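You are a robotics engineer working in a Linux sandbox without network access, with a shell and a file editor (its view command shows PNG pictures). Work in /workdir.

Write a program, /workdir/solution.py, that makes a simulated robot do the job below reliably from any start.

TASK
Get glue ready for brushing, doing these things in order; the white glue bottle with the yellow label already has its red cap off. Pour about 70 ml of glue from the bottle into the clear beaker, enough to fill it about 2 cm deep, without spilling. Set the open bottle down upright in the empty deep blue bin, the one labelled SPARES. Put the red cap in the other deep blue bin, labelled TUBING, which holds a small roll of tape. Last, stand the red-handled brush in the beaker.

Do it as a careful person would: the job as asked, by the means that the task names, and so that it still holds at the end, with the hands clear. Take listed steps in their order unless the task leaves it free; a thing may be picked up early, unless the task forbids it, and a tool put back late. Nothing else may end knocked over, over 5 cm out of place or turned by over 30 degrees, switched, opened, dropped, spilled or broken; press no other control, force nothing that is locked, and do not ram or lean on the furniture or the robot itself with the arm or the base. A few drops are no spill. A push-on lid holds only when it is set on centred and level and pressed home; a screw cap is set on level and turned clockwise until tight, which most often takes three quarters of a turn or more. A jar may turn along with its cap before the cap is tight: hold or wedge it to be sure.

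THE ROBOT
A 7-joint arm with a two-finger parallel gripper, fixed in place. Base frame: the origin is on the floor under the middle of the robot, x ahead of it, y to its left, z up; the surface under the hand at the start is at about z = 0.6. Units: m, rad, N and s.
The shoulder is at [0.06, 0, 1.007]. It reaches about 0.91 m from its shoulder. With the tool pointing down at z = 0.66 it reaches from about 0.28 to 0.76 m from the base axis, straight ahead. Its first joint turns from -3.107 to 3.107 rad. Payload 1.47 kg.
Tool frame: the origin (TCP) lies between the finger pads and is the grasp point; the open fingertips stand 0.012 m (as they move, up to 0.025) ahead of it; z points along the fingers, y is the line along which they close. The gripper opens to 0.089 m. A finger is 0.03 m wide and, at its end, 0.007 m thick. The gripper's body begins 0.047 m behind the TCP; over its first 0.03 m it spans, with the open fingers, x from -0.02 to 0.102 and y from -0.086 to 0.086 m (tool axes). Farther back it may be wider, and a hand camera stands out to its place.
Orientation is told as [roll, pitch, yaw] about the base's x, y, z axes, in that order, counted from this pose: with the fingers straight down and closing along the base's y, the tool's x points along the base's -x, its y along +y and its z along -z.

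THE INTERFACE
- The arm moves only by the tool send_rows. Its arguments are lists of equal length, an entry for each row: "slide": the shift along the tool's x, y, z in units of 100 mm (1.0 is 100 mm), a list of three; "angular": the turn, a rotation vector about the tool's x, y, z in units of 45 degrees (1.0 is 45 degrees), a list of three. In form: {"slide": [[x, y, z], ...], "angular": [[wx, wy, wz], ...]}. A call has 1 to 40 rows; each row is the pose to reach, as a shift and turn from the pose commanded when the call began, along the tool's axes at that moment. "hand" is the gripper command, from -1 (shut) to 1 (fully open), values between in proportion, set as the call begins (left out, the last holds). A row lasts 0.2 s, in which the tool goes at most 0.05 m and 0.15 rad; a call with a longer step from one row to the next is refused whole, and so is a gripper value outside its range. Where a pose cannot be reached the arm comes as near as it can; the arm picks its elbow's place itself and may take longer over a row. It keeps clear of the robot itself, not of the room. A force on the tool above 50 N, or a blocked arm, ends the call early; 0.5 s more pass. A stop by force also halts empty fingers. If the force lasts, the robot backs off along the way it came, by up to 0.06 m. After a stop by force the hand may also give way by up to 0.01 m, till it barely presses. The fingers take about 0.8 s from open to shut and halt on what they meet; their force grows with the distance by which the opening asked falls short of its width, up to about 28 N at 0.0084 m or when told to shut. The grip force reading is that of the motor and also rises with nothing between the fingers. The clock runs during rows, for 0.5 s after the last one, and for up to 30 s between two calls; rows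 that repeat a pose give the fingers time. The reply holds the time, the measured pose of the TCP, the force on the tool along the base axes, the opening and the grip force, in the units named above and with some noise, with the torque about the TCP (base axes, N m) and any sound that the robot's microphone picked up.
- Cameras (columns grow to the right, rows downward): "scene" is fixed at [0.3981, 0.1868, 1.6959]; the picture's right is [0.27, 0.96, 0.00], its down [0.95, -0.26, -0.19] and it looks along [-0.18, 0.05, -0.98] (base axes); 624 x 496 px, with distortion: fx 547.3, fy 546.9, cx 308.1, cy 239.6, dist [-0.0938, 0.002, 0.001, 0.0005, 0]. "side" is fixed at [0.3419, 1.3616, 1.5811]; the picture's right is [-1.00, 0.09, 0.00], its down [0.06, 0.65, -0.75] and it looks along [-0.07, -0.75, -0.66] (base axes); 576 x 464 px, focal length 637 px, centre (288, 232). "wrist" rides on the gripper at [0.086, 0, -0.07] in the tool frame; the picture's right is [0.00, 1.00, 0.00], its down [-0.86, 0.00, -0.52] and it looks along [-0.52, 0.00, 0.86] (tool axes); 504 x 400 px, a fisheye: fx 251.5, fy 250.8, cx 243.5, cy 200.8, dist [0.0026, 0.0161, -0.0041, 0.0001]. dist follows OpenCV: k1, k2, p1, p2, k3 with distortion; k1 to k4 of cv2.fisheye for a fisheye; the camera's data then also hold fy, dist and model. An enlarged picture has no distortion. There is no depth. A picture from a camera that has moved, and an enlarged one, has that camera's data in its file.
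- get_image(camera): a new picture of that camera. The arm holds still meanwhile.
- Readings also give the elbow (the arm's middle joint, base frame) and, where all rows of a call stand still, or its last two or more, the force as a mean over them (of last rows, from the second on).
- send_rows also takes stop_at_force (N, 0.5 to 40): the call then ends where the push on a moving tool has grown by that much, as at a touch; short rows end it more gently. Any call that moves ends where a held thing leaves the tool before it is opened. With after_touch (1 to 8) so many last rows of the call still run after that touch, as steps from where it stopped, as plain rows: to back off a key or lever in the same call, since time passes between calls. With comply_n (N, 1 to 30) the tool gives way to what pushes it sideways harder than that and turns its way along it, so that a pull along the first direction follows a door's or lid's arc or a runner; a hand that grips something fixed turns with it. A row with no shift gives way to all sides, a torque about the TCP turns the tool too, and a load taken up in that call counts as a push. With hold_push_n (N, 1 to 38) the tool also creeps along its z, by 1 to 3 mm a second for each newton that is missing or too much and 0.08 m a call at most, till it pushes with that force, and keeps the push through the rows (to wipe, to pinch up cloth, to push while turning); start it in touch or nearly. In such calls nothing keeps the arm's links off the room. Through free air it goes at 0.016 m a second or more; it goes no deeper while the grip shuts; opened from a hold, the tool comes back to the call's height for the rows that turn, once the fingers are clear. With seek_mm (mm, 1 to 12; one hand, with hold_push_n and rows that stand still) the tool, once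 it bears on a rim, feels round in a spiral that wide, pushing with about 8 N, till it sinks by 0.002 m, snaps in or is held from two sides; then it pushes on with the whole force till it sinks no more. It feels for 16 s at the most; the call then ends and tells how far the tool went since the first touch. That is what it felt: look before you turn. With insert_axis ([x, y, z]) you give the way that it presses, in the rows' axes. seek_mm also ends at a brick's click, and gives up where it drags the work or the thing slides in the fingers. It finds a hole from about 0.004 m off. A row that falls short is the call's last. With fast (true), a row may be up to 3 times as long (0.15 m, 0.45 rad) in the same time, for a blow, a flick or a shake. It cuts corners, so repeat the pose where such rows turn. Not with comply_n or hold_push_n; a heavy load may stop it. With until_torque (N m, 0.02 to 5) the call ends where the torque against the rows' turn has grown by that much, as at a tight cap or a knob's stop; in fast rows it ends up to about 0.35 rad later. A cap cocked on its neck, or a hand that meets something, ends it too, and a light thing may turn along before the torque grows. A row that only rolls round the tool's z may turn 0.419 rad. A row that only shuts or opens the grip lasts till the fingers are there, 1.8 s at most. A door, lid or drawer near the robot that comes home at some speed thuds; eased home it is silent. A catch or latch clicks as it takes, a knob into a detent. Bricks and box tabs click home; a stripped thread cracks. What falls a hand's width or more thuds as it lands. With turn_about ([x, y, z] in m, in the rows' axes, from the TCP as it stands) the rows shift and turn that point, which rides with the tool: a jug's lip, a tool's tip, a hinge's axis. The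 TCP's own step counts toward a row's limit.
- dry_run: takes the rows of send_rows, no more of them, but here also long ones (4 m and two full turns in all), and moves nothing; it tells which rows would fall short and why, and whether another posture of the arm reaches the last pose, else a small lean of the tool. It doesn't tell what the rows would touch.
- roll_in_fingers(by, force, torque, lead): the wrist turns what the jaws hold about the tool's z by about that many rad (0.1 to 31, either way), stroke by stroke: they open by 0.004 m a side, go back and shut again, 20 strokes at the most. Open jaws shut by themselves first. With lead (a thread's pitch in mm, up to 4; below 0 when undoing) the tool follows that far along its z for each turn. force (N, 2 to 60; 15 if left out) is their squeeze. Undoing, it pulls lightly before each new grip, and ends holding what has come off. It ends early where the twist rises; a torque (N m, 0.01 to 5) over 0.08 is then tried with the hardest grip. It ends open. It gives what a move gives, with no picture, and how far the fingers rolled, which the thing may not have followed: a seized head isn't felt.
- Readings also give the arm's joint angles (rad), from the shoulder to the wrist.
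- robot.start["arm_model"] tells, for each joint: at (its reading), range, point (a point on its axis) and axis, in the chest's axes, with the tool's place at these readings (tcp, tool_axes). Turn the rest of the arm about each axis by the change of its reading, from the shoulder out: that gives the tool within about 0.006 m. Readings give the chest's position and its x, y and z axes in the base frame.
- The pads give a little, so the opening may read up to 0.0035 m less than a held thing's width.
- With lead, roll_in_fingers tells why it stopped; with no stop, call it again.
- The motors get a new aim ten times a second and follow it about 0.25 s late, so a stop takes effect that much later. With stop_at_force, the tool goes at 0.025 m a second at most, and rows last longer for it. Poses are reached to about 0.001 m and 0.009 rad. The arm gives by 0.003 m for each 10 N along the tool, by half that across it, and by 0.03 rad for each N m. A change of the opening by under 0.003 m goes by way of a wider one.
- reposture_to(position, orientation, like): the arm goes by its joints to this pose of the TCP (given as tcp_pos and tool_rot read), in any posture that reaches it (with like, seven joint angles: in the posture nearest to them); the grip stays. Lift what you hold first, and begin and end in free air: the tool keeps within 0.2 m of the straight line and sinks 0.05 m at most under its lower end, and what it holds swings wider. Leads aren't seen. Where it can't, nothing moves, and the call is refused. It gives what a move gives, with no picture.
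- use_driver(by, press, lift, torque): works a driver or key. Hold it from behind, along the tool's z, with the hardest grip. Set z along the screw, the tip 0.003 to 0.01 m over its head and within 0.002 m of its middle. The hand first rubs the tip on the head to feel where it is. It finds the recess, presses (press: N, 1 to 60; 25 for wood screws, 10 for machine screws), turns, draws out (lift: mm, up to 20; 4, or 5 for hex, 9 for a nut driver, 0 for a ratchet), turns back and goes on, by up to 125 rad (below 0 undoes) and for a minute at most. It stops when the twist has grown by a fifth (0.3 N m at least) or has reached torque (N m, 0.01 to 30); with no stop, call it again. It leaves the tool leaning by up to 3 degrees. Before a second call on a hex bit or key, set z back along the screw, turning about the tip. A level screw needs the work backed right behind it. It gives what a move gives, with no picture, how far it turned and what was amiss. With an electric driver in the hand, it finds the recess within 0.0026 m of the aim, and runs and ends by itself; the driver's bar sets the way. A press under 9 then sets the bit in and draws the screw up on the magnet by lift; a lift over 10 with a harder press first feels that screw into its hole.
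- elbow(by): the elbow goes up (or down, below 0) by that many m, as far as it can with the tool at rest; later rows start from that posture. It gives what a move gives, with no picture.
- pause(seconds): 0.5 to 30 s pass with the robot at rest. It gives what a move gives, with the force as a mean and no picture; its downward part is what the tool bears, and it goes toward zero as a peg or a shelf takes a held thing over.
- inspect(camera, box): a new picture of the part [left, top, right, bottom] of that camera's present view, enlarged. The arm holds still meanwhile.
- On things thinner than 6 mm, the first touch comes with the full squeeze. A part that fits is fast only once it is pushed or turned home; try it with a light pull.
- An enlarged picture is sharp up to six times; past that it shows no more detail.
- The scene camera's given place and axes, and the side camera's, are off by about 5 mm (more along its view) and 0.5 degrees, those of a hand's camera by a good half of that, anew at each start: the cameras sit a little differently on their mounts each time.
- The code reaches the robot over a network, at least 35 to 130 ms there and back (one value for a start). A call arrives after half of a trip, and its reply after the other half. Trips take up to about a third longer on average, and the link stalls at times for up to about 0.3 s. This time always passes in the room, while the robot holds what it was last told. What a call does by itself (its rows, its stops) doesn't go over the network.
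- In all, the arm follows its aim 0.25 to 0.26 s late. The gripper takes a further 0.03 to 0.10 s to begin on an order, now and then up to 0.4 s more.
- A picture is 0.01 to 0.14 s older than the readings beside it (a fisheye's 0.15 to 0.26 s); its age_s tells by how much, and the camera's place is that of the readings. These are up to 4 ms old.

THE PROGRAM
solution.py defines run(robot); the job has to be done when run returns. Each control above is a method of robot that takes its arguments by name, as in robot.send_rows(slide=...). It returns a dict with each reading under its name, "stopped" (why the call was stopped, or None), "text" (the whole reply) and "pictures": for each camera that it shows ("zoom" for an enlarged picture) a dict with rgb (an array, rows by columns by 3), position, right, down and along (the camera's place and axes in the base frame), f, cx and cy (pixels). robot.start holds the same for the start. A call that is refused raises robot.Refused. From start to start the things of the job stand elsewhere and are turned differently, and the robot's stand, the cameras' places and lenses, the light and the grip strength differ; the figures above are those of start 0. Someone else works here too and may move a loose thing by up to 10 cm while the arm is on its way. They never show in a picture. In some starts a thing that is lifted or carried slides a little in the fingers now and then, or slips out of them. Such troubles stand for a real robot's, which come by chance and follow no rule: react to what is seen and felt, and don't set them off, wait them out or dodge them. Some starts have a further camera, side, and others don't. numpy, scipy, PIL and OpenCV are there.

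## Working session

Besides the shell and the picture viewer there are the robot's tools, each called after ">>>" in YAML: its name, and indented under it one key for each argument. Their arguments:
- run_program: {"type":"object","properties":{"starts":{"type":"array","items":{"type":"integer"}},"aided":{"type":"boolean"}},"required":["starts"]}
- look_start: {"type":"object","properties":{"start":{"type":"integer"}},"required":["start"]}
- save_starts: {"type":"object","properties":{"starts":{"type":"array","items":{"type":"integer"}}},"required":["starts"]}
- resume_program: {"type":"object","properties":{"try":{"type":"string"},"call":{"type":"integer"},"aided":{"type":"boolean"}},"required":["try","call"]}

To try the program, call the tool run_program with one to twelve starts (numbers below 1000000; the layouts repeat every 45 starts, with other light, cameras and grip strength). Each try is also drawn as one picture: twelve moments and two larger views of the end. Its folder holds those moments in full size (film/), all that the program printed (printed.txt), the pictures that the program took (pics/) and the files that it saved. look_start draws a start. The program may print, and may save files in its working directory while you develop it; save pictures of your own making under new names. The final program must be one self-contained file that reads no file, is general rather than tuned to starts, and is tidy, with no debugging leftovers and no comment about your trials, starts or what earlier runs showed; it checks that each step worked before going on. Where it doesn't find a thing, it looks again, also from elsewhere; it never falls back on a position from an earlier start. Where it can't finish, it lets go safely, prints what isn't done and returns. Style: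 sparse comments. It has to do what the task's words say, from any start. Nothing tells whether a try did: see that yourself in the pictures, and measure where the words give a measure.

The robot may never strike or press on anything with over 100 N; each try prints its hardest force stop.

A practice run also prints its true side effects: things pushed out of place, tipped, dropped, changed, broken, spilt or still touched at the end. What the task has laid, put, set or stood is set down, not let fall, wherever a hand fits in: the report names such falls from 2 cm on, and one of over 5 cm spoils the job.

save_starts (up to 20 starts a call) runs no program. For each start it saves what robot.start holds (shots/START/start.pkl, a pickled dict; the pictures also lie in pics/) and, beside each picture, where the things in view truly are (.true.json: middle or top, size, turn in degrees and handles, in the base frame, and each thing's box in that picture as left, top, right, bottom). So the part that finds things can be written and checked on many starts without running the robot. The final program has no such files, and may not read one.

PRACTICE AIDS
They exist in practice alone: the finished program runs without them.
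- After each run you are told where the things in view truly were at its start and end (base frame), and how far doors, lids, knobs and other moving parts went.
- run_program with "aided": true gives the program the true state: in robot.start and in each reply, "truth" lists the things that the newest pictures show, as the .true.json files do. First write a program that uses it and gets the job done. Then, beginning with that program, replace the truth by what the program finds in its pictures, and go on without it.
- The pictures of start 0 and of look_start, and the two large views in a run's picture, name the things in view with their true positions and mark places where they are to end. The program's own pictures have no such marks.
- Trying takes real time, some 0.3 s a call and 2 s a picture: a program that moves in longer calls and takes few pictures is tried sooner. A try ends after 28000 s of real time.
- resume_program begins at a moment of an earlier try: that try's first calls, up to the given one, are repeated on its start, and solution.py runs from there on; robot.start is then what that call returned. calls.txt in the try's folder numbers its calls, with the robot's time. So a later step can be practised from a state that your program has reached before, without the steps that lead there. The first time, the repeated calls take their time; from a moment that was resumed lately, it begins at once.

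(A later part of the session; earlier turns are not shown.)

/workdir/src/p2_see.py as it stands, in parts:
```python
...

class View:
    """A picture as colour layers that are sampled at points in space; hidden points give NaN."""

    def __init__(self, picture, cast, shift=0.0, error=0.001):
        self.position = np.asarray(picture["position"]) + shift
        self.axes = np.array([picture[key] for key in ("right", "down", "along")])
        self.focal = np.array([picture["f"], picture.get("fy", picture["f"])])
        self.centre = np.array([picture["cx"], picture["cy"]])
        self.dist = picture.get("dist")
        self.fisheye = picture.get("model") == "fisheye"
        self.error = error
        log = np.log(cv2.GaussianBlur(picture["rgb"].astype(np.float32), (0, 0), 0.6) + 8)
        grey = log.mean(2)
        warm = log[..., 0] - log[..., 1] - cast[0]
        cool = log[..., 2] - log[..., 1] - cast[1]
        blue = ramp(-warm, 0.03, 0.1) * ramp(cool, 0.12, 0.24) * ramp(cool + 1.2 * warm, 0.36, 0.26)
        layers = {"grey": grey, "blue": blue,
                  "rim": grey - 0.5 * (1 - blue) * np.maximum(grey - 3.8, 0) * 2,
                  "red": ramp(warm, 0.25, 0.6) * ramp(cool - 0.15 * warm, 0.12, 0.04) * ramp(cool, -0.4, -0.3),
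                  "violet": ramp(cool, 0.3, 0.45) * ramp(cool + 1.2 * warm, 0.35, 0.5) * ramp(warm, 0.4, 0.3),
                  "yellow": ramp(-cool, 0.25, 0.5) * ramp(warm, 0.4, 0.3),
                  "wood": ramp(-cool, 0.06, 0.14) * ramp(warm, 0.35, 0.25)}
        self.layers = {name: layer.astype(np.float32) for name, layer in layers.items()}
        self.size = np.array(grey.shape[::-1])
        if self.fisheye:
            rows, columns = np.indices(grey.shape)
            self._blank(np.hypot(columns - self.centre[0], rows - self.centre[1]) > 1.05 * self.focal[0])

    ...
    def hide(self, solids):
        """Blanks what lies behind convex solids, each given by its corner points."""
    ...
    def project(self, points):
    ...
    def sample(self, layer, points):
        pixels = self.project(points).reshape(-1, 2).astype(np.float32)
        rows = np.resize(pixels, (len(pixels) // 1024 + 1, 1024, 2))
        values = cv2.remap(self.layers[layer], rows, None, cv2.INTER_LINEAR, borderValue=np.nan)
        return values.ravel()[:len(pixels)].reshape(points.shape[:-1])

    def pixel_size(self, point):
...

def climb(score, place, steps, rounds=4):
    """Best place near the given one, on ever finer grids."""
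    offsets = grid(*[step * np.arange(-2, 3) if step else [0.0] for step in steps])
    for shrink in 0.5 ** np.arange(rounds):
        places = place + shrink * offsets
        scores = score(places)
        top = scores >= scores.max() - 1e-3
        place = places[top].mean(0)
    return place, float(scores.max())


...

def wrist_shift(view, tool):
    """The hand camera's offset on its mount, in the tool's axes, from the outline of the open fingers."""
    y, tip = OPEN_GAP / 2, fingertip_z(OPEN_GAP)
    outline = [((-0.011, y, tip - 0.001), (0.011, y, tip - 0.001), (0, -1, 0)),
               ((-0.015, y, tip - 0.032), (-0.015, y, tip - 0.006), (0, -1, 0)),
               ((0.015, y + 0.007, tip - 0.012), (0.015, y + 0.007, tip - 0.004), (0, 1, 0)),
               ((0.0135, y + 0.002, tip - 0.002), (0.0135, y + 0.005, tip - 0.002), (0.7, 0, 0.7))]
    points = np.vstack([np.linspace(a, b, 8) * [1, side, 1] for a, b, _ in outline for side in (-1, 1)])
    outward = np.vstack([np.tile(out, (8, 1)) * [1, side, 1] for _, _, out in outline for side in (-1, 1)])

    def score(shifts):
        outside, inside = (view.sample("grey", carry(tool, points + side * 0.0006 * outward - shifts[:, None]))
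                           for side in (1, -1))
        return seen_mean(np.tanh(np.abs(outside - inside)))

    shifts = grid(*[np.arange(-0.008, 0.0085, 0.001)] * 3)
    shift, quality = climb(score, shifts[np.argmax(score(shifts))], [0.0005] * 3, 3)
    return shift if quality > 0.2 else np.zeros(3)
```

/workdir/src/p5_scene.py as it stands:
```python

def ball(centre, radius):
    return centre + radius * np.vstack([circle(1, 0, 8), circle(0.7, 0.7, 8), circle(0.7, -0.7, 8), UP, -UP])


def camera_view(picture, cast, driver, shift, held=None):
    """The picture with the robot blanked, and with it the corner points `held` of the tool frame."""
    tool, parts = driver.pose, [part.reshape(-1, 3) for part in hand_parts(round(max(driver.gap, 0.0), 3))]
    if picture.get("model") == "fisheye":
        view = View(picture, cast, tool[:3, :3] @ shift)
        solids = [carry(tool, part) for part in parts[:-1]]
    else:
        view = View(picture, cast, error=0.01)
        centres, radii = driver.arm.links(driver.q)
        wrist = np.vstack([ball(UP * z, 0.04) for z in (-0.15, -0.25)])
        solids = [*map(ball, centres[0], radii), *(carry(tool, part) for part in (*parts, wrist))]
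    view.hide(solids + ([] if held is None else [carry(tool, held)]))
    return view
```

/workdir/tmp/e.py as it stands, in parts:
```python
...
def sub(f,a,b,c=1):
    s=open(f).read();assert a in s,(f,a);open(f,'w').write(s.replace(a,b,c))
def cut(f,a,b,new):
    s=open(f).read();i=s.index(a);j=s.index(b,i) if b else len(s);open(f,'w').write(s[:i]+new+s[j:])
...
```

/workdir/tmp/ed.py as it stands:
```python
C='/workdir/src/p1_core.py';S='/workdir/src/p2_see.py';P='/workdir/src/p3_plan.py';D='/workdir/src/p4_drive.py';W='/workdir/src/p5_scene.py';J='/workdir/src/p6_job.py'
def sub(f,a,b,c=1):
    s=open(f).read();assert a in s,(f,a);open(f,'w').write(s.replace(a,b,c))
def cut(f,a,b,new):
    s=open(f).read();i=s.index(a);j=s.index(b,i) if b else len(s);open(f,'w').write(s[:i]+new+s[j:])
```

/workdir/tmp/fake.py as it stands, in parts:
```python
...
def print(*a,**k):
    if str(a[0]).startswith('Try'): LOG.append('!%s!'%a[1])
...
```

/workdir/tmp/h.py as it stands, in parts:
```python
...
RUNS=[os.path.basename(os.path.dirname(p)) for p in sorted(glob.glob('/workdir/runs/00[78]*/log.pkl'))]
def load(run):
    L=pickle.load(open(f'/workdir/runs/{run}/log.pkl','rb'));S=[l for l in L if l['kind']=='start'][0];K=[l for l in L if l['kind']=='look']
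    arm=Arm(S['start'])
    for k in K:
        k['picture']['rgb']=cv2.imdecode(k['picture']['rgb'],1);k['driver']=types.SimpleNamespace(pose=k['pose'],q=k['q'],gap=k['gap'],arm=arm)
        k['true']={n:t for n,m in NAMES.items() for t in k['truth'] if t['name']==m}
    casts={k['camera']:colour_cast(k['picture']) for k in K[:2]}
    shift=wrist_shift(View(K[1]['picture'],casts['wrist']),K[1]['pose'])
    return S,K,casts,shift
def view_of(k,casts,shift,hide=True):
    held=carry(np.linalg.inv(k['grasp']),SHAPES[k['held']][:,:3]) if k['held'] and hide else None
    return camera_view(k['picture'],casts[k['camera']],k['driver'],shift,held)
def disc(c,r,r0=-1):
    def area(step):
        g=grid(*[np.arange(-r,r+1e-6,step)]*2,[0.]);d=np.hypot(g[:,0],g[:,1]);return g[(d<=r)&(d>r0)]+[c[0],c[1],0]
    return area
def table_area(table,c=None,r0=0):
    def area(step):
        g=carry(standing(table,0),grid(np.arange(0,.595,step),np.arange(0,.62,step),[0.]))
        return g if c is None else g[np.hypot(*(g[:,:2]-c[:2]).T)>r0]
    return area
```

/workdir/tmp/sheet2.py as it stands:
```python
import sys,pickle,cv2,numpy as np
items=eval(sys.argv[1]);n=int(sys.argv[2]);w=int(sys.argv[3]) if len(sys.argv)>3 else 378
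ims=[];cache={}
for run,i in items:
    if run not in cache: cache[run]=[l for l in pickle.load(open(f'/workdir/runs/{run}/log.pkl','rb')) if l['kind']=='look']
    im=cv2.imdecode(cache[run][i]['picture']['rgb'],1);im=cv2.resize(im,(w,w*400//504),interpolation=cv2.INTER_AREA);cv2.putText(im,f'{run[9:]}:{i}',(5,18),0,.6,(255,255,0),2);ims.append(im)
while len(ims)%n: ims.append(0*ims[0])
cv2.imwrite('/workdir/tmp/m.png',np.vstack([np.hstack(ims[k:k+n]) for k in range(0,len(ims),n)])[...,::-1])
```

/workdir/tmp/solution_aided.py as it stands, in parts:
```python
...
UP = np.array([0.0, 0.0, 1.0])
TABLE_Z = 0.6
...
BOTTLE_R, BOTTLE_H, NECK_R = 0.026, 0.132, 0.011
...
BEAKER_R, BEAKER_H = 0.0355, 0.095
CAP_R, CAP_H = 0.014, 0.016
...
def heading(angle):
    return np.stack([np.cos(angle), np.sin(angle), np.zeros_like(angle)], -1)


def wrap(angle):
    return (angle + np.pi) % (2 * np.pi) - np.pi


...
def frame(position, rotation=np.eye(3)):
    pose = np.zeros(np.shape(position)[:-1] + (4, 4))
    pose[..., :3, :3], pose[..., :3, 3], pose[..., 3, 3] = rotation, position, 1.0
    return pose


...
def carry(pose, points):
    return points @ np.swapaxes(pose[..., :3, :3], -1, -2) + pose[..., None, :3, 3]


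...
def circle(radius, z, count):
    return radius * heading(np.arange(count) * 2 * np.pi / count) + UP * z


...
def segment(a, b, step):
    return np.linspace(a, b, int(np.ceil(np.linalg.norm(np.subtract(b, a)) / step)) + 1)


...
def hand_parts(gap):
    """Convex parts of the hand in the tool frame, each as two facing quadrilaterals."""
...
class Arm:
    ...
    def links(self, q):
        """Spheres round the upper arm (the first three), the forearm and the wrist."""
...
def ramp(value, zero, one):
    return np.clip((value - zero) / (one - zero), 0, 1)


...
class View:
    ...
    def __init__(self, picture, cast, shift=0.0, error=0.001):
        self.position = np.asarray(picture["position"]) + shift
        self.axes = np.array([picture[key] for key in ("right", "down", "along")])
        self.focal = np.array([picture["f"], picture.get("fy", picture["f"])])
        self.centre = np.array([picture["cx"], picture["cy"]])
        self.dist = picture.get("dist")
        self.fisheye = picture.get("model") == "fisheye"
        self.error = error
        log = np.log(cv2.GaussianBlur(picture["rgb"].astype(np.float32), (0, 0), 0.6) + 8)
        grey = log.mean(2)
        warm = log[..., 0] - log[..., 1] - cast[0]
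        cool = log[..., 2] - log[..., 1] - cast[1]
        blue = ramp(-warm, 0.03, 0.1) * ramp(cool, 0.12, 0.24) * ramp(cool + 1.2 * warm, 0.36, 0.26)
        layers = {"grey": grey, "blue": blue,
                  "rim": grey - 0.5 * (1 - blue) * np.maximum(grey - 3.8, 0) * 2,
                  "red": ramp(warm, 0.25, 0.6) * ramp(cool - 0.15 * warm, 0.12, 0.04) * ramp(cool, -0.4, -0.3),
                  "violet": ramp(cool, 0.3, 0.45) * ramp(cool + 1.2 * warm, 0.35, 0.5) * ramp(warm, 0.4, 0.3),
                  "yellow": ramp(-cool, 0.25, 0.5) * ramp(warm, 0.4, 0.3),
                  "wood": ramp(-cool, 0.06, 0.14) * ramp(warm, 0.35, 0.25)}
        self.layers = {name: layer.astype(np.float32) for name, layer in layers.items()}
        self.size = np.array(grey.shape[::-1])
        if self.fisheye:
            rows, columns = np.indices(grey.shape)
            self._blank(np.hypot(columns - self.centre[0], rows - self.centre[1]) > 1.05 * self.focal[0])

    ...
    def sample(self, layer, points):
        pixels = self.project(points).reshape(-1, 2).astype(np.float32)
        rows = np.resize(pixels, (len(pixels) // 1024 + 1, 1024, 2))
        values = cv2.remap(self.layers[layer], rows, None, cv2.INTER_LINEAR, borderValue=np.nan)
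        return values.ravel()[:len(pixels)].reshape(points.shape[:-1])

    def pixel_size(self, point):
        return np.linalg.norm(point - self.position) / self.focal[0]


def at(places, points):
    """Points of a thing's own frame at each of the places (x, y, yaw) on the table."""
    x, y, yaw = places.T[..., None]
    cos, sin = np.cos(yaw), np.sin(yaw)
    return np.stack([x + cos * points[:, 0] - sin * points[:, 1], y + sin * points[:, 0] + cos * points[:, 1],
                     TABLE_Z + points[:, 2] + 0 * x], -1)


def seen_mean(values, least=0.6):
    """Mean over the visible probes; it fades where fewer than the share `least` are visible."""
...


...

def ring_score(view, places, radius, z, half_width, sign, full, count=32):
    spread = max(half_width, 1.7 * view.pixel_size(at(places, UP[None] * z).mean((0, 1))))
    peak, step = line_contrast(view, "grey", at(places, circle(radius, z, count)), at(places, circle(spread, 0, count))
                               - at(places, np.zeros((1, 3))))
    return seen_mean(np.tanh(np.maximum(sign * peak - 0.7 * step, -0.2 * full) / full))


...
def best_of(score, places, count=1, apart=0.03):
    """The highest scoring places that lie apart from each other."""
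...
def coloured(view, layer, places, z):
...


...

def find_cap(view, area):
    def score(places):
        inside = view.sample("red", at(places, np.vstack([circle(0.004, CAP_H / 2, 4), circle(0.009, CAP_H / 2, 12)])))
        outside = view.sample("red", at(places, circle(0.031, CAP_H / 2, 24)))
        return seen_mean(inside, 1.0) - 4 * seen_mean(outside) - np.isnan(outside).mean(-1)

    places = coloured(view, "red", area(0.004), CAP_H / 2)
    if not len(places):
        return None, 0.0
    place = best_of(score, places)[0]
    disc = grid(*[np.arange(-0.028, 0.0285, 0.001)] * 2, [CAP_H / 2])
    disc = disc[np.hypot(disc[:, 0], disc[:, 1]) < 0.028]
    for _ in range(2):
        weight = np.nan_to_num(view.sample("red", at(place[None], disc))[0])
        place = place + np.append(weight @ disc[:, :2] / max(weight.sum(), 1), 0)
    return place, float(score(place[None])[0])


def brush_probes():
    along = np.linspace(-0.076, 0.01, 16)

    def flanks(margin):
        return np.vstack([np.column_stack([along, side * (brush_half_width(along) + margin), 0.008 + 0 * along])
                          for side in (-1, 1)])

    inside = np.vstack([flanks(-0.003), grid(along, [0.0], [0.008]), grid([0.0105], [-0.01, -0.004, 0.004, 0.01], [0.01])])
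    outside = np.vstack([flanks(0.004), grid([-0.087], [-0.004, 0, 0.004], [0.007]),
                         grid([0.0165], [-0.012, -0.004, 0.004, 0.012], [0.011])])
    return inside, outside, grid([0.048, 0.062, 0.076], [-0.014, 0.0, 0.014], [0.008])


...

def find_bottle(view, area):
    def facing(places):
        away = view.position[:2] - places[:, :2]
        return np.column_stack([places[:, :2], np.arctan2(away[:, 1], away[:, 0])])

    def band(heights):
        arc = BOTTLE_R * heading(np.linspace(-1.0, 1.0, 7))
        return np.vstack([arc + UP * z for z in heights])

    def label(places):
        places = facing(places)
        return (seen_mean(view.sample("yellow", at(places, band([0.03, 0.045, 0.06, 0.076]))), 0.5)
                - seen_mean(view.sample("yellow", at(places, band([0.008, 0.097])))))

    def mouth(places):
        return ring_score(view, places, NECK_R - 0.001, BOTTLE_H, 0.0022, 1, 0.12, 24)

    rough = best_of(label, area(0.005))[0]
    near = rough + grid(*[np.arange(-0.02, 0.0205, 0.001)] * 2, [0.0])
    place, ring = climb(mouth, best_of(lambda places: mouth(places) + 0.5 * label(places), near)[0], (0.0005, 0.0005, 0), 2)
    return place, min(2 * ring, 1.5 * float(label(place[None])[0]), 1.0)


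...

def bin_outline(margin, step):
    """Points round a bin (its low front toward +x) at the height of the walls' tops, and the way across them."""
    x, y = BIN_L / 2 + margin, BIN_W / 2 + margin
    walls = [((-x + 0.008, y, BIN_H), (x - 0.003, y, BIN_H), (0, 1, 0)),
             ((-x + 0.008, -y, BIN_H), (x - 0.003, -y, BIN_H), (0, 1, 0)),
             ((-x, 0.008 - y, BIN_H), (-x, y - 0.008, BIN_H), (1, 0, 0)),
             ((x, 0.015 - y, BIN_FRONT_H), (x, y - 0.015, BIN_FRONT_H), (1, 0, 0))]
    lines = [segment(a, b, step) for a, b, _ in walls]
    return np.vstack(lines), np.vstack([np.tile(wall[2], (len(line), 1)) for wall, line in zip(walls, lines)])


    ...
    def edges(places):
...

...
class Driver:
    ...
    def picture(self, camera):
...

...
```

```bash
cd /workdir && cat > tmp/t3.py <<'E'
exec(open('tmp/h.py').read())
names=sys.argv[1].split(',');out=[]
F=dict(beaker=find_beaker,cap=find_cap,bottle=find_bottle,brush=find_brush);Z=dict(beaker=.094,cap=.008,bottle=.132,brush=.006)
for run in RUNS[int(sys.argv[2])::2]:
    S,K,casts,shift=load(run);last={}
    for i,k in enumerate(K):
        last.update(k['true']);v=view_of(k,casts,np.zeros(3))
        for n in names:
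            t=last.get(n)
            if t is None: continue
            c=np.array(t['centre']);rest=n!=k['held'] and c[2]<.6+dict(beaker=.05,cap=.015,bottle=.073,brush=.012)[n]
            t0=time.time();r=dict(run=run,i=i,cam=k['camera'],name=n,held=k['held'],rest=rest,listed=n in k['true'],dist=np.linalg.norm([c[0],c[1],.6+Z[n]]-v.position),inbin=c[2]>.6+dict(beaker=.05,cap=.011,bottle=.069,brush=.012)[n])
            if rest:
                p,s=F[n](v,disc(c,.015));r.update(score=s,err=np.hypot(*(p-c)[:2]) if p is not None else 1,yaw=np.degrees(wrap(p[2]-np.radians(t['yaw']))) if p is not None and n=='brush' else 0)
                pts=circle(dict(beaker=.0355,cap=.012,bottle=.011,brush=.01)[n],Z[n],16)+[c[0],c[1],.6]
                if n=='brush': pts=at(np.array([[c[0],c[1],np.radians(t['yaw'])]]),brush_probes()[0])[0]
                r['share']=np.isfinite(v.sample('grey',pts)).mean()
            if n!=k['held']:
                p,s=F[n](v,table_area(S['table'],c,.035 if rest else 0));r.update(false=s,fp=p,fd=np.hypot(*(p-c)[:2]) if p is not None else 0)
            r['t']=time.time()-t0;out.append(r)
pickle.dump(out,open('tmp/ev_%s_%s.pkl'%(names[0],sys.argv[2]),'wb'))
E
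cat > tmp/t3r.py <<'E'
import pickle,sys,numpy as np
np.set_printoptions(precision=2,suppress=True,linewidth=220)
R=sum((pickle.load(open('tmp/ev_%s_%d.pkl'%(sys.argv[1],k),'rb')) for k in (0,1)),[])
for n in sorted(set(r['name'] for r in R)):
  for cam in ('wrist','scene'):
    A=[r for r in R if r['name']==n and r['cam']==cam];V=[r for r in A if r['rest'] and r['listed'] and r['share']>.5]
    print(n,cam,'n',len(V),'score pct',np.percentile([r['score'] for r in V],[0,5,10,25,50,90]),'t %.2f'%np.mean([r['t'] for r in A]))
    print('   low',[(r['run'][9:],r['i'],round(r['score'],2),round(r['dist'],2),round(r['share'],1)) for r in sorted(V,key=lambda r:r['score']) if r['dist']<.35][:int(sys.argv[2])])
    print('   err',[(r['run'][9:],r['i'],round(r['score'],2),int(r['err']*1000),round(r['yaw'])) for r in sorted([r for r in A if r['rest'] and r['score']>.45],key=lambda r:-r['err'])][:6])
    print('   false',[(r['run'][9:],r['i'],round(r['false'],2),int(r['fd']*1000)) for r in sorted([r for r in A if 'false' in r],key=lambda r:-r['false'])][:8])
E
export OMP_NUM_THREADS=1; (time python3 tmp/t3.py cap,brush,bottle,beaker 0 & python3 tmp/t3.py cap,brush,bottle,beaker 1; wait) 2>&1 | tail -5; python3 tmp/t3r.py cap 8 | sed 's/np.float64//g;s/np.float32//g'
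```

```text
real	6m51.560s
user	6m36.727s
sys	0m1.924s
beaker wrist n 199 score pct [0.01 0.21 0.26 0.42 0.66 0.89] t 1.41
   low [('26', 14, 0.01, (0.06), (1.0)), ('26', 15, 0.02, (0.06), (0.8)), ('26', 16, 0.02, (0.06), (0.8)), ('0', 29, 0.04, (0.35), (1.0)), ('0', 27, 0.04, (0.35), (1.0)), ('30', 13, 0.08, (0.06), (1.0)), ('26', 13, 0.09, (0.06), (1.0)), ('24', 27, 0.1, (0.21), (1.0))]
   err [('9', 12, 0.53, 8, 0), ('7', 22, 0.65, 8, 0), ('13', 2, 0.76, 8, 0), ('2', 13, 0.47, 7, 0), ('9', 36, 0.47, 7, 0), ('9', 33, 0.56, 6, 0)]
   false [('9', 31, 0.46, 191), ('2', 25, 0.4, 191), ('2', 12, 0.38, 302), ('21', 24, 0.34, 265), ('18', 11, 0.34, 101), ('21', 34, 0.34, 210), ('13', 28, 0.34, 66), ('18', 13, 0.34, 71)]
beaker scene n 49 score pct [0.01 0.11 0.43 0.62 0.71 0.91] t 1.14
   low []
   err [('18', 3, 0.73, 14, 0), ('18', 5, 0.73, 14, 0), ('18', 0, 0.55, 13, 0), ('7', 3, 0.79, 13, 0), ('7', 0, 0.77, 13, 0), ('7', 21, 0.92, 12, 0)]
   false [('0', 3, 0.43, 274), ('26', 29, 0.37, 514), ('13', 23, 0.36, 41), ('35', 28, 0.34, 255), ('21', 0, 0.33, 477), ('30', 3, 0.33, 597), ('42', 3, 0.31, 523), ('21', 21, 0.31, 398)]
bottle wrist n 94 score pct [-0.01  0.    0.    0.    0.58  1.  ] t 0.15
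   low [('0', 6, 0.0, (0.17), (1.0)), ('0', 17, 0.0, (0.17), (1.0)), ('11', 6, 0.0, (0.17), (1.0)), ('11', 7, 0.0, (0.06), (0.8)), ('11', 20, 0.0, (0.17), (1.0)), ('18', 6, 0.0, (0.17), (1.0)), ('18', 7, 0.0, (0.06), (0.8)), ('21', 6, 0.0, (0.17), (1.0))]
   err [('9', 42, 0.84, 31, 0), ('9', 43, 1.0, 21, 0), ('9', 41, 1.0, 14, 0), ('9', 40, 1.0, 11, 0), ('24', 30, 1.0, 9, 0), ('24', 29, 0.98, 8, 0)]
   false [('9', 42, 0.82, 31), ('9', 41, 0.62, 13), ('7', 36, 0.6, 19), ('24', 30, 0.52, 20), ('7', 37, 0.5, 21), ('0', 30, 0.47, 22), ('0', 32, 0.45, 21), ('24', 29, 0.45, 20)]
bottle scene n 44 score pct [0.   0.   0.   0.22 0.52 0.86] t 0.20
   low []
   err [('13', 0, 0.55, 17, 0), ('13', 5, 0.53, 17, 0), ('18', 0, 0.81, 11, 0), ('18', 5, 0.8, 11, 0), ('30', 0, 0.51, 9, 0), ('30', 5, 0.51, 9, 0)]
   false [('11', 38, 0.27, 18), ('9', 29, 0.25, 14), ('9', 44, 0.25, 14), ('26', 29, 0.24, 22), ('2', 3, 0.19, 22), ('35', 28, 0.19, 17), ('24', 0, 0.19, 26), ('2', 0, 0.18, 22)]
brush wrist n 204 score pct [0.   0.48 0.66 0.87 0.97 1.13] t 0.12
   low [('9', 36, 0.0, (0.28), (1.0)), ('42', 7, 0.7, (0.27), (1.0)), ('42', 6, 0.72, (0.34), (1.0)), ('11', 32, 0.73, (0.18), (1.0)), ('21', 38, 0.74, (0.18), (1.0)), ('3', 11, 0.75, (0.35), (0.5)), ('21', 46, 0.8, (0.13), (1.0)), ('9', 37, 0.82, (0.2), (1.0))]
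   err [('18', 12, 0.59, 14, 4), ('18', 11, 0.7, 14, 5), ('7', 22, 1.07, 14, 0), ('0', 13, 0.48, 13, -9), ('26', 20, 0.52, 13, -111), ('9', 20, 1.13, 11, 1)]
   false [('9', 18, 0.88, 61), ('9', 32, 0.86, 63), ('21', 48, 0.85, 60), ('9', 20, 0.84, 59), ('9', 31, 0.84, 62), ('21', 47, 0.84, 72), ('21', 50, 0.84, 71), ('21', 51, 0.82, 69)]
brush scene n 53 score pct [0.   0.82 0.82 0.86 0.91 1.15] t 0.14
   low []
   err [('13', 3, 1.04, 18, 2), ('13', 23, 1.04, 18, 2), ('13', 0, 1.04, 18, 2), ('18', 0, 0.89, 14, -1), ('18', 5, 0.89, 14, -1), ('7', 3, 0.92, 12, 1)]
   false [('13', 23, 0.8, 39), ('13', 3, 0.79, 39), ('9', 29, 0.77, 68), ('9', 21, 0.77, 68), ('9', 3, 0.75, 68), ('13', 0, 0.75, 39), ('9', 0, 0.73, 65), ('35', 5, 0.72, 65)]
cap wrist n 192 score pct [-0.13  0.    0.    0.62  1.    1.  ] t 0.02
   low [('13', 14, -0.13, (0.29), (1.0)), ('9', 16, -0.01, (0.26), (0.6)), ('13', 16, -0.01, (0.28), (0.7)), ('9', 15, -0.0, (0.27), (0.6)), ('21', 37, 0.0, (0.33), (1.0)), ('21', 48, 0.0, (0.28), (1.0)), ('21', 52, 0.0, (0.29), (1.0)), ('7', 15, 0.0, (0.3), (1.0))]
   err [('9', 43, 1.0, 18, 0), ('7', 12, 0.7, 17, 0), ('7', 36, 0.65, 16, 0), ('9', 2, 0.57, 16, 0), ('9', 41, 1.0, 15, 0), ('0', 32, 1.0, 14, 0)]
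   false [('0', 28, 0.83, 483), ('35', 33, 0.83, 523), ('0', 23, 0.83, 575), ('11', 31, 0.83, 424), ('24', 6, 0.83, 260), ('18', 13, 0.82, 390), ('11', 30, 0.82, 427), ('24', 7, 0.82, 259)]
cap scene n 48 score pct [0.   0.61 0.86 1.   1.   1.  ] t 0.02
   low []
   err [('13', 3, 1.0, 20, 0), ('13', 0, 1.0, 20, 0), ('13', 23, 1.0, 20, 0), ('7', 38, 0.99, 18, 0), ('7', 21, 1.0, 14, 0), ('7', 3, 1.0, 14, 0)]
   false [('21', 3, 0.77, 429), ('21', 29, 0.76, 514), ('21', 0, 0.76, 429), ('21', 21, 0.76, 429), ('11', 3, 0.76, 339), ('11', 29, 0.75, 441), ('11', 21, 0.75, 339), ('11', 0, 0.74, 340)]
```

```bash
cd /workdir && python3 tmp/sheet2.py "[('008_start26',11),('008_start26',13),('007_start0',27),('007_start24',27),('008_start9',31),('008_start7',35),('007_start0',6),('008_start11',6),('008_start11',7),('008_start11',20),('008_start2',6),('008_start7',20)]" 4 378
```

```text
(no output)
```

View /workdir/tmp/m.png

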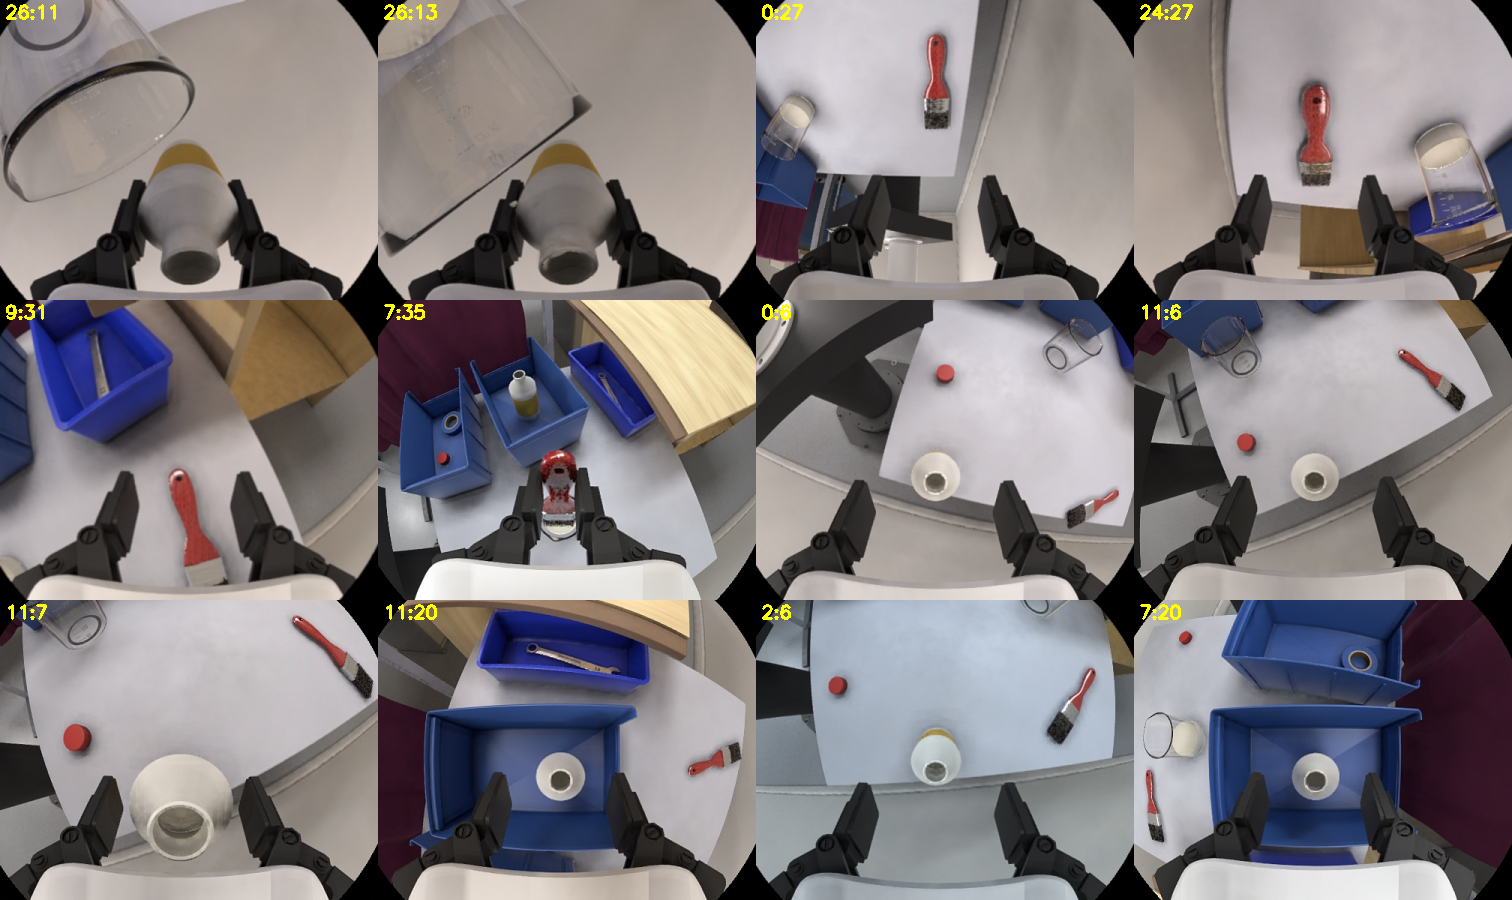

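```bash
cd /workdir && cp src/p2_see.py tmp/p2_old.py && cat tmp/ed.py > tmp/e.py && cat >> tmp/e.py <<'E'
sub(S,'''        self.layers = {name: layer''','''        layers["edge_cos"], layers["edge_sin"] = edge_directions(log)
        self.layers = {name: layer''')
sub(S,'''class View:''','''def edge_directions(image):
    """Cosine and sine of twice the direction of the edges, fading where they are no stronger than the grain."""
    dx, dy = (cv2.Sobel(image, cv2.CV_32F, *order) / 8 for order in ((1, 0), (0, 1)))
    xx, yy, xy = (cv2.GaussianBlur((a * b).mean(2), (0, 0), 0.8) for a, b in ((dx, dx), (dy, dy), (dx, dy)))
    total = xx + yy + 4 * np.percentile(xx + yy, 35) + 4e-5
    return (yy - xx) / total, -2 * xy / total


class View:''')
sub(S,'''    def __init__(self, picture, cast, shift=0.0, error=0.001):
        self.position = np.asarray(picture["position"]) + shift''','''    def __init__(self, picture, cast):
        self.position = np.asarray(picture["position"])''')
sub(S,'''        self.error = error
''','')
sub(S,'''        pixels = self.project(points).reshape(-1, 2).astype(np.float32)
        rows = np.resize(pixels, (len(pixels) // 1024 + 1, 1024, 2))
        values = cv2.remap(self.layers[layer], rows, None, cv2.INTER_LINEAR, borderValue=np.nan)
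        return values.ravel()[:len(pixels)].reshape(points.shape[:-1])
''','''        return self._read(layer, self.project(points))

    def _read(self, layer, pixels):
        count = pixels.size // 2
        rows = np.resize(pixels.astype(np.float32), (count // 1024 + 1, 1024, 2))
        values = cv2.remap(self.layers[layer], rows, None, cv2.INTER_LINEAR, borderValue=np.nan)
        return values.ravel()[:count].reshape(pixels.shape[:-1])

    def follows(self, curves):
        """How well the picture's edges follow each piece of the curves, from -1 to 1."""
        pixels = self.project(curves)
        middles, steps = (pixels[..., 1:, :] + pixels[..., :-1, :]) / 2, np.diff(pixels, axis=-2)
        dx, dy = steps[..., 0], steps[..., 1]
        return ((self._read("edge_cos", middles) * (dx * dx - dy * dy) + self._read("edge_sin", middles) * 2 * dx * dy)
                / (dx * dx + dy * dy + 1e-9))

    def facing(self, places):
        away = self.position[:2] - places[:, :2]
        return np.column_stack([places[:, :2], np.arctan2(away[:, 1], away[:, 0])])
''')
sub(S,'''def climb(''','''def arc(radius, z, count, half_angle=np.pi, middle=0.0):
    """A polygon whose sides touch the circle."""
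    return radius / np.cos(half_angle / count) * heading(middle + np.linspace(-half_angle, half_angle, count + 1)) + UP * z


def climb(''')
cut(S,'\n\ndef wrist_shift','','')
cut(W,'def camera_view','','''def camera_view(picture, cast, driver, held=None):
    """The picture with the robot blanked, and with it the corner points `held` of the tool frame."""
    view, tool = View(picture, cast), driver.pose
    *parts, camera = [part.reshape(-1, 3) for part in hand_parts(round(max(driver.gap, 0.0), 3))]
    solids = [carry(tool, part) for part in (parts if held is None else parts + [held])]
    if np.linalg.norm(view.position - tool[:3, 3]) > 0.2:
        centres, radii = driver.arm.links(driver.q)
        wrist = np.vstack([ball(UP * z, 0.04) for z in (-0.15, -0.25)])
        solids += [carry(tool, camera), carry(tool, wrist), *map(ball, centres[0], radii)]
    view.hide(solids)
    return view
''')
sub('/workdir/tmp/h.py',"shift=wrist_shift(View(K[1]['picture'],casts['wrist']),K[1]['pose'])","shift=0")
sub('/workdir/tmp/h.py',"k['driver'],shift,held","k['driver'],held")
E
python3 tmp/e.py; cat > tmp/t4.py <<'E'
exec(open('tmp/h.py').read())
S,K,casts,shift=load('008_start11');S2,K2,c2,_=load('007_start0');S3,K3,c3,_=load('008_start26')
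ims=[]
for k,c in ((K[6],casts),(K[0],casts),(K2[27],c2),(K3[11],c3),(K[33+3],casts),(K[2],casts)):
    v=View(k['picture'],c[k['camera']]);a=np.nan_to_num(v.layers['edge_cos']+1j*v.layers['edge_sin'])
    im=cv2.cvtColor(np.dstack([(np.angle(a)+np.pi)/2/np.pi*180,0*a.real+200,np.abs(a)*255]).astype(np.uint8),cv2.COLOR_HSV2BGR)
    ims.append(im[:400,:504])
cv2.imwrite('tmp/m.png',np.vstack([np.hstack(ims[:3]),np.hstack(ims[3:])]))
E
python3 tmp/t4.py
```

```text
(no output)
```

View /workdir/tmp/m.png

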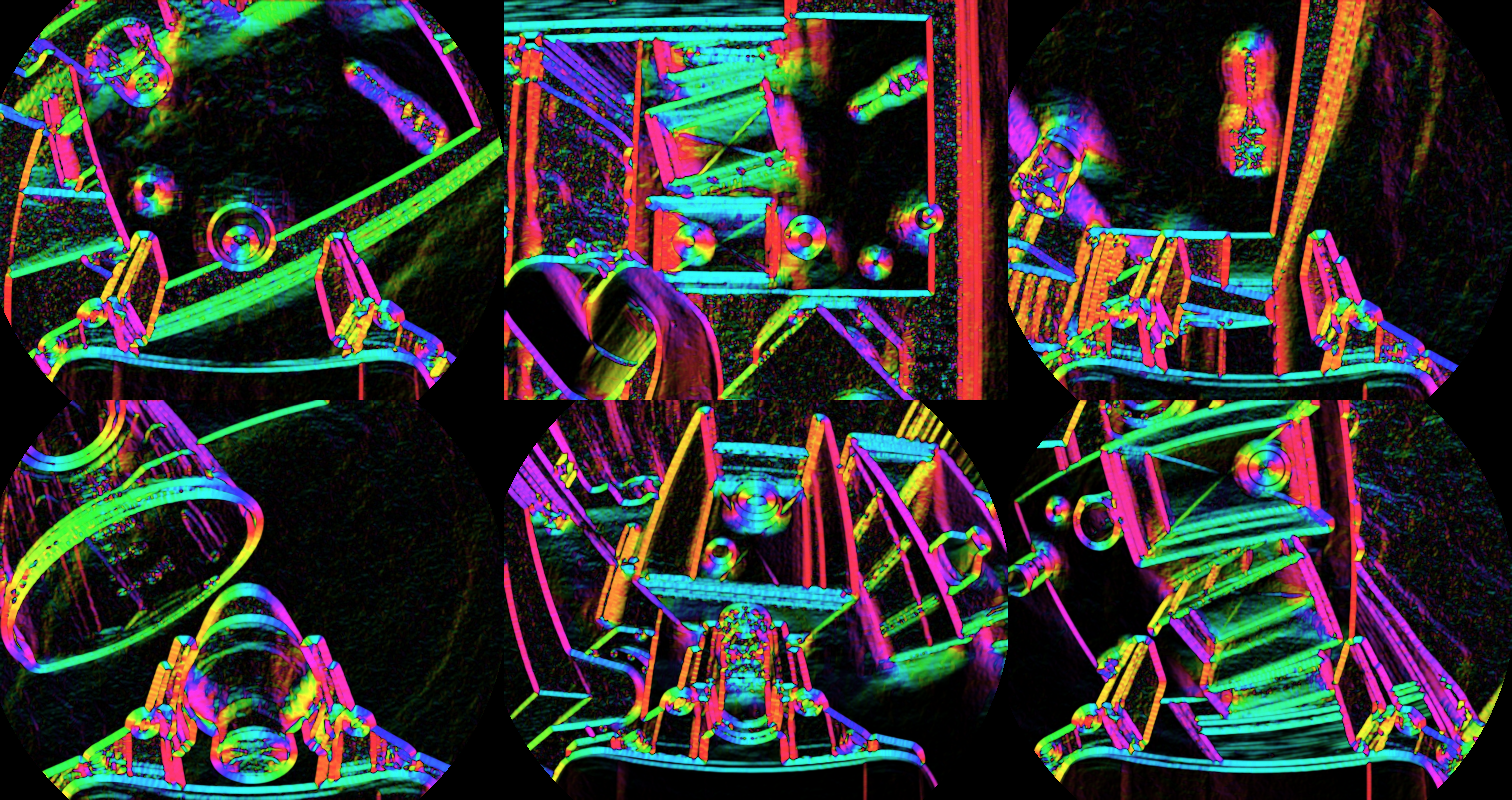

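```bash
cd /workdir && cat tmp/ed.py > tmp/e.py && cat >> tmp/e.py <<'E'
sub(S,"+ 4e-5","+ 1.5e-4")
cut(S,'def ring_score','def arc(','')
cut(S,'def find_cap','def brush_probes','''def sideways(view, points):
    """Two axes square to the line of sight to each point."""
    sight = points - view.position
    sight /= np.linalg.norm(sight, axis=-1, keepdims=True)
    first = np.cross(view.axes[1], sight)
    first /= np.linalg.norm(first, axis=-1, keepdims=True)
    return np.stack([first, np.cross(sight, first)], -2)


def find_cap(view, area):
    def redness(places, probes):
        middles = at(places, UP[None] * CAP_H / 2)
        return view.sample("red", middles + probes[:, :2] @ sideways(view, middles[:, 0]))

    def score(places):
        inside = redness(places, np.vstack([circle(0.003, 0, 4), circle(0.007, 0, 12)]))
        outside = redness(places, circle(0.019 + view.pixel_size(at(places, np.zeros((1, 3))).mean((0, 1))), 0, 32))
        return seen_mean(inside, 1.0) - 5 * seen_mean(outside) - 2 * np.isnan(outside).mean(-1) ** 2

    places = coloured(view, "red", area(0.003), CAP_H / 2)
    if not len(places):
        return None, 0.0
    return climb(score, best_of(score, places)[0], (0.002, 0.002, 0), 2)


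''')
cut(S,'def find_bottle','def bin_outline','''def flanks(view, places, radius, low, high, count):
    """How well the edges follow the two sides of upright cylinders, and how far the view shows them at all."""
    sides = [segment((0.1 * radius, side * radius, low), (0.1 * radius, side * radius, high), (high - low) / count)
             for side in (-1, 1)]
    away = np.linalg.norm(view.position[:2] - places[:, :2], axis=1)
    slant = (away - radius) / np.abs(view.position[2] - TABLE_Z)
    return seen_mean(np.hstack([view.follows(at(places, side)) for side in sides])), ramp(slant, 0.1, 0.3)


def find_bottle(view, area, lift=0.0):
    band = np.vstack([arc(BOTTLE_R, lift + z, 4, 0.9) for z in (0.03, 0.045, 0.06, 0.076)])
    shoulder = arc(0.019, lift + 0.108, 11, 2.8)

    def score(places):
        places = view.facing(places)
        sides, slant = flanks(view, places, BOTTLE_R, lift + 0.02, lift + 0.095, 5)
        mouth = seen_mean(view.follows(at(places, arc(NECK_R - 0.001, lift + BOTTLE_H, 16))))
        top = seen_mean(view.follows(at(places, arc(BOTTLE_R, lift + 0.1, 20))))
        label = seen_mean(view.sample("yellow", at(places, band)), 0.5)
        white = seen_mean(view.sample("white", at(places, np.vstack([shoulder, arc(0.005, lift + BOTTLE_H, 5)]))))
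        return white * (0.4 * mouth + 0.6 * (1 - slant) * top + slant * (0.2 * sides + 0.4 * label))

    places = coloured(view, "white", area(0.0025), lift + 0.108)
    starts = best_of(score, places, 4, 0.006) if len(places) else []
    return max((climb(score, start, (0.001, 0.001, 0), 2) for start in starts), key=second, default=(None, 0.0))


def find_beaker(view, area):
    def rim(places, count=14):
        return seen_mean(view.follows(at(places, arc(BEAKER_R - 0.0005, BEAKER_H - 0.001, count))), 0.4)

    def score(places):
        places = view.facing(places)
        sides, slant = flanks(view, places, BEAKER_R - 0.001, 0.01, BEAKER_H - 0.01, 8)
        return (rim(places, 48) + 0.5 * slant * sides) / (1 + 0.5 * slant)

    starts = best_of(rim, area(0.003), 12, 0.006)
    return max((climb(score, start, (0.001, 0.001, 0), 2) for start in starts), key=second)


''')
sub(S,'''def climb(''','''def second(pair):
    return pair[1]


def climb(''')
sub(S,'''                  "wood": ''','''                  "white": ramp(np.abs(warm), 0.25, 0.15) * ramp(cool, 0.24, 0.14) * ramp(cool, -0.35, -0.25),
                  "wood": ''')
sub(S,"def flanks(margin)","def edges(margin)");sub(S,"flanks(-0.003)","edges(-0.003)");sub(S,"flanks(0.004)","edges(0.004)")
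sub('/workdir/tmp/t3.py',"p,s=F[n](v,disc(c,.015))","p,s=F[n](v,disc(c,.015 if k['camera']=='wrist' else .025),*([c[2]-.666] if n=='bottle' else []))")
sub('/workdir/tmp/t3.py',"if n!=k['held']:","if n!=k['held'] and (i%2==0 or n=='cap'):")
sub('/workdir/tmp/t3r.py',"r['score']>.45]","r['score']>.45 and r['dist']<(.4 if cam=='wrist' else 2)]")
E
python3 tmp/e.py; export OMP_NUM_THREADS=1; (time python3 tmp/t3.py cap,bottle,beaker 0 & python3 tmp/t3.py cap,bottle,beaker 1; wait) 2>&1 | tail -5; python3 tmp/t3r.py cap 10 | sed 's/np.float64//g;s/np.float32//g'
```

```text
real	1m53.462s
user	1m49.119s
sys	0m1.665s
beaker wrist n 199 score pct [0.07 0.4  0.52 0.69 0.81 0.93] t 0.20
   low [('26', 15, 0.07, (0.06), (0.8)), ('26', 14, 0.08, (0.06), (1.0)), ('26', 13, 0.1, (0.06), (1.0)), ('26', 16, 0.13, (0.06), (0.8)), ('26', 12, 0.2, (0.06), (1.0)), ('30', 12, 0.36, (0.06), (1.0)), ('9', 15, 0.37, (0.06), (1.0)), ('9', 16, 0.38, (0.05), (1.0)), ('26', 11, 0.38, (0.07), (1.0)), ('9', 14, 0.41, (0.06), (1.0))]
   err [('0', 28, 0.51, 15, 0), ('24', 24, 0.64, 15, 0), ('9', 20, 0.73, 14, 0), ('9', 18, 0.76, 14, 0), ('13', 16, 0.51, 14, 0), ('0', 15, 0.57, 13, 0)]
   false [('13', 8, 0.79, 408), ('13', 20, 0.78, 271), ('9', 4, 0.76, 380), ('24', 24, 0.74, 99), ('7', 6, 0.73, 301), ('11', 14, 0.72, 190), ('26', 18, 0.69, 615), ('0', 28, 0.68, 338)]
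beaker scene n 49 score pct [0.68 0.69 0.7  0.77 0.9  0.94] t 0.13
   low []
   err [('13', 3, 0.82, 20, 0), ('13', 0, 0.82, 20, 0), ('13', 5, 0.82, 20, 0), ('13', 23, 0.87, 18, 0), ('18', 0, 0.58, 16, 0), ('7', 21, 0.94, 15, 0)]
   false [('30', 0, 0.85, 593), ('18', 0, 0.83, 501), ('11', 0, 0.83, 205), ('11', 38, 0.81, 205), ('24', 0, 0.79, 399), ('13', 0, 0.79, 338), ('42', 0, 0.76, 518), ('21', 0, 0.75, 386)]
bottle wrist n 94 score pct [-0.01  0.4   0.47  0.74  0.82  0.92] t 0.14
   low [('35', 25, -0.01, (0.33), (0.6)), ('24', 22, 0.18, (0.31), (0.6)), ('30', 7, 0.41, (0.08), (0.6)), ('9', 7, 0.41, (0.06), (0.9)), ('26', 7, 0.45, (0.07), (0.6)), ('11', 36, 0.46, (0.28), (1.0)), ('3', 7, 0.49, (0.08), (0.6)), ('2', 7, 0.5, (0.07), (0.6)), ('42', 7, 0.51, (0.07), (0.6)), ('11', 37, 0.56, (0.31), (1.0))]
   err [('9', 42, 0.85, 18, 0), ('9', 43, 0.88, 14, 0), ('9', 41, 0.85, 11, 0), ('0', 4, 0.89, 8, 0), ('21', 43, 0.48, 8, 0), ('30', 4, 0.8, 7, 0)]
   false [('9', 42, 0.7, 31), ('9', 4, 0.59, 171), ('18', 4, 0.58, 204), ('0', 4, 0.56, 301), ('21', 4, 0.51, 110), ('13', 4, 0.5, 196), ('7', 4, 0.49, 229), ('35', 4, 0.48, 181)]
bottle scene n 44 score pct [0.56 0.59 0.63 0.72 0.79 0.86] t 0.29
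   low []
   err [('13', 0, 0.92, 17, 0), ('13', 5, 0.92, 17, 0), ('13', 3, 0.82, 16, 0), ('7', 29, 0.57, 13, 0), ('7', 38, 0.56, 13, 0), ('7', 5, 0.75, 13, 0)]
   false [('21', 0, 0.71, 122), ('2', 0, 0.71, 324), ('26', 0, 0.7, 273), ('9', 0, 0.7, 154), ('11', 0, 0.7, 221), ('7', 0, 0.69, 257), ('42', 0, 0.54, 139), ('13', 0, 0.49, 170)]
cap wrist n 192 score pct [0.   0.   0.02 1.   1.   1.  ] t 0.03
   low [('21', 37, 0.0, (0.33), (1.0)), ('21', 48, 0.0, (0.28), (1.0)), ('21', 52, 0.0, (0.29), (1.0)), ('7', 15, 0.0, (0.3), (1.0)), ('7', 16, 0.0, (0.3), (1.0)), ('7', 13, 0.41, (0.3), (1.0)), ('9', 16, 0.44, (0.26), (0.6)), ('42', 7, 0.52, (0.23), (0.6)), ('7', 12, 0.52, (0.31), (1.0)), ('9', 15, 0.52, (0.27), (0.6))]
   err [('7', 14, 0.74, 21, 0), ('9', 15, 0.52, 15, 0), ('7', 36, 0.72, 14, 0), ('21', 17, 0.69, 14, 0), ('9', 14, 0.77, 14, 0), ('21', 34, 1.0, 12, 0)]
   false [('9', 36, 0.82, 454), ('3', 11, 0.78, 347), ('7', 12, 0.78, 314), ('24', 10, 0.74, 259), ('35', 1, 0.72, 478), ('0', 6, 0.71, 400), ('26', 18, 0.71, 450), ('42', 2, 0.71, 221)]
cap scene n 48 score pct [0.   0.92 1.   1.   1.   1.  ] t 0.03
   low []
   err [('13', 0, 1.0, 21, 0), ('13', 3, 1.0, 21, 0), ('13', 23, 1.0, 20, 0), ('7', 38, 1.0, 18, 0), ('7', 3, 1.0, 14, 0), ('7', 0, 1.0, 14, 0)]
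   false [('7', 38, 0.83, 258), ('11', 38, 0.73, 111), ('9', 44, 0.71, 232), ('35', 20, 0.69, 482), ('35', 28, 0.69, 523), ('35', 0, 0.69, 482), ('35', 3, 0.69, 482), ('35', 5, 0.69, 482)]
```

```bash
cd /workdir && cat > tmp/t5.py <<'E'
exec(open('tmp/h.py').read())
R=sum((pickle.load(open('tmp/ev_%s_%d.pkl'%(sys.argv[1],k),'rb')) for k in (0,1)),[])
ims=[];cache={}
for n,cam,cnt in eval(sys.argv[2]):
  for r in sorted([r for r in R if r['name']==n and r['cam']==cam and 'false' in r],key=lambda r:-r['false'])[:cnt]:
    if r['run'] not in cache: cache={r['run']:load(r['run'])}
    S,K,casts,_=cache[r['run']];k=K[r['i']];v=View(k['picture'],casts[k['camera']]);rad,z=dict(beaker=(.0355,.094),bottle=(.011,.132),cap=(.019,.008))[n]
    px=v.project(at(r['fp'][None],circle(rad,z,24))[0]);c=px.mean(0);M=np.array([[1.6,0,100-1.6*c[0]],[0,1.6,100-1.6*c[1]]])
    im=cv2.warpAffine(k['picture']['rgb'],M,(200,200))
    for p in px: cv2.circle(im,tuple((M@[*p,1]).astype(int)),1,(0,255,0),-1)
    cv2.putText(im,'%s %s:%d %.2f'%(n,r['run'][9:],r['i'],r['false']),(2,12),0,.45,(255,255,0),1);ims.append(im)
while len(ims)%7: ims.append(0*ims[0])
cv2.imwrite('tmp/m.png',np.vstack([np.hstack(ims[k:k+7]) for k in range(0,len(ims),7)])[...,::-1])
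E
python3 tmp/t5.py cap "[('beaker','wrist',8),('beaker','scene',3),('bottle','wrist',3),('bottle','scene',2),('cap','wrist',4),('cap','scene',1)]"
```

```text
(no output)
```

View /workdir/tmp/m.png

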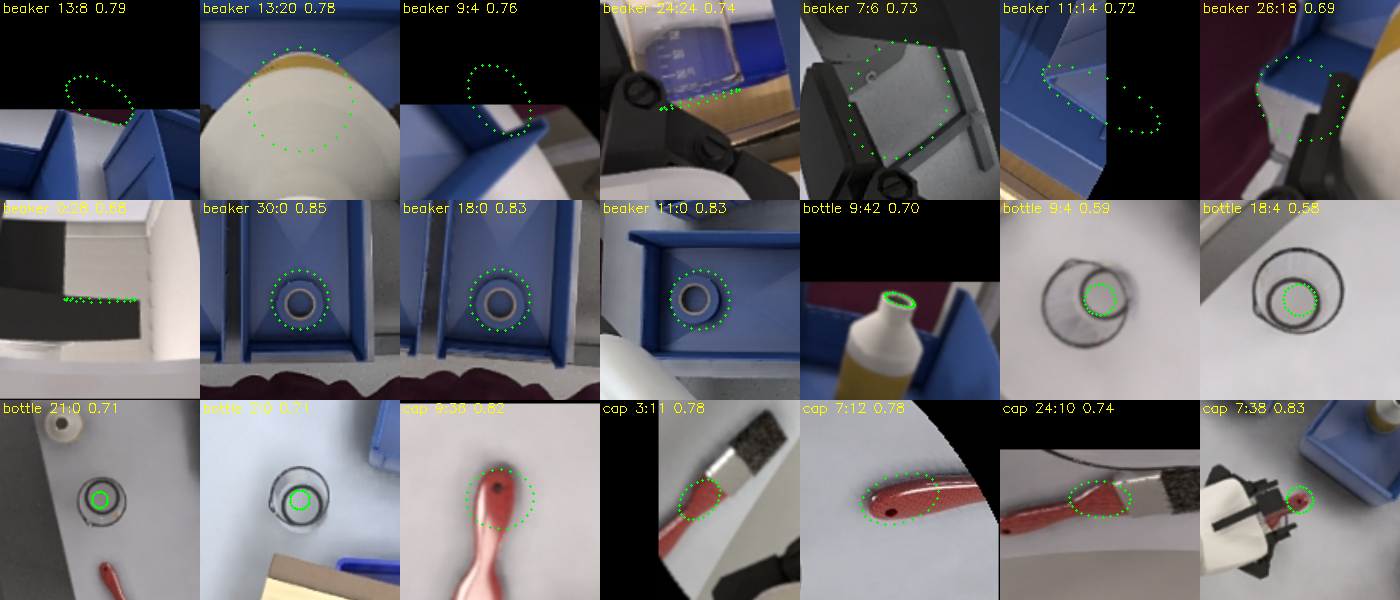

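```bash
cd /workdir && python3 tmp/sheet2.py "[('008_start7',i) for i in (33,34,36,37,38)]+[('008_start11',i) for i in (33,35,36,37)]+[('008_start9',i) for i in (33,41,43)]" 4 378
```

```text
(no output)
```

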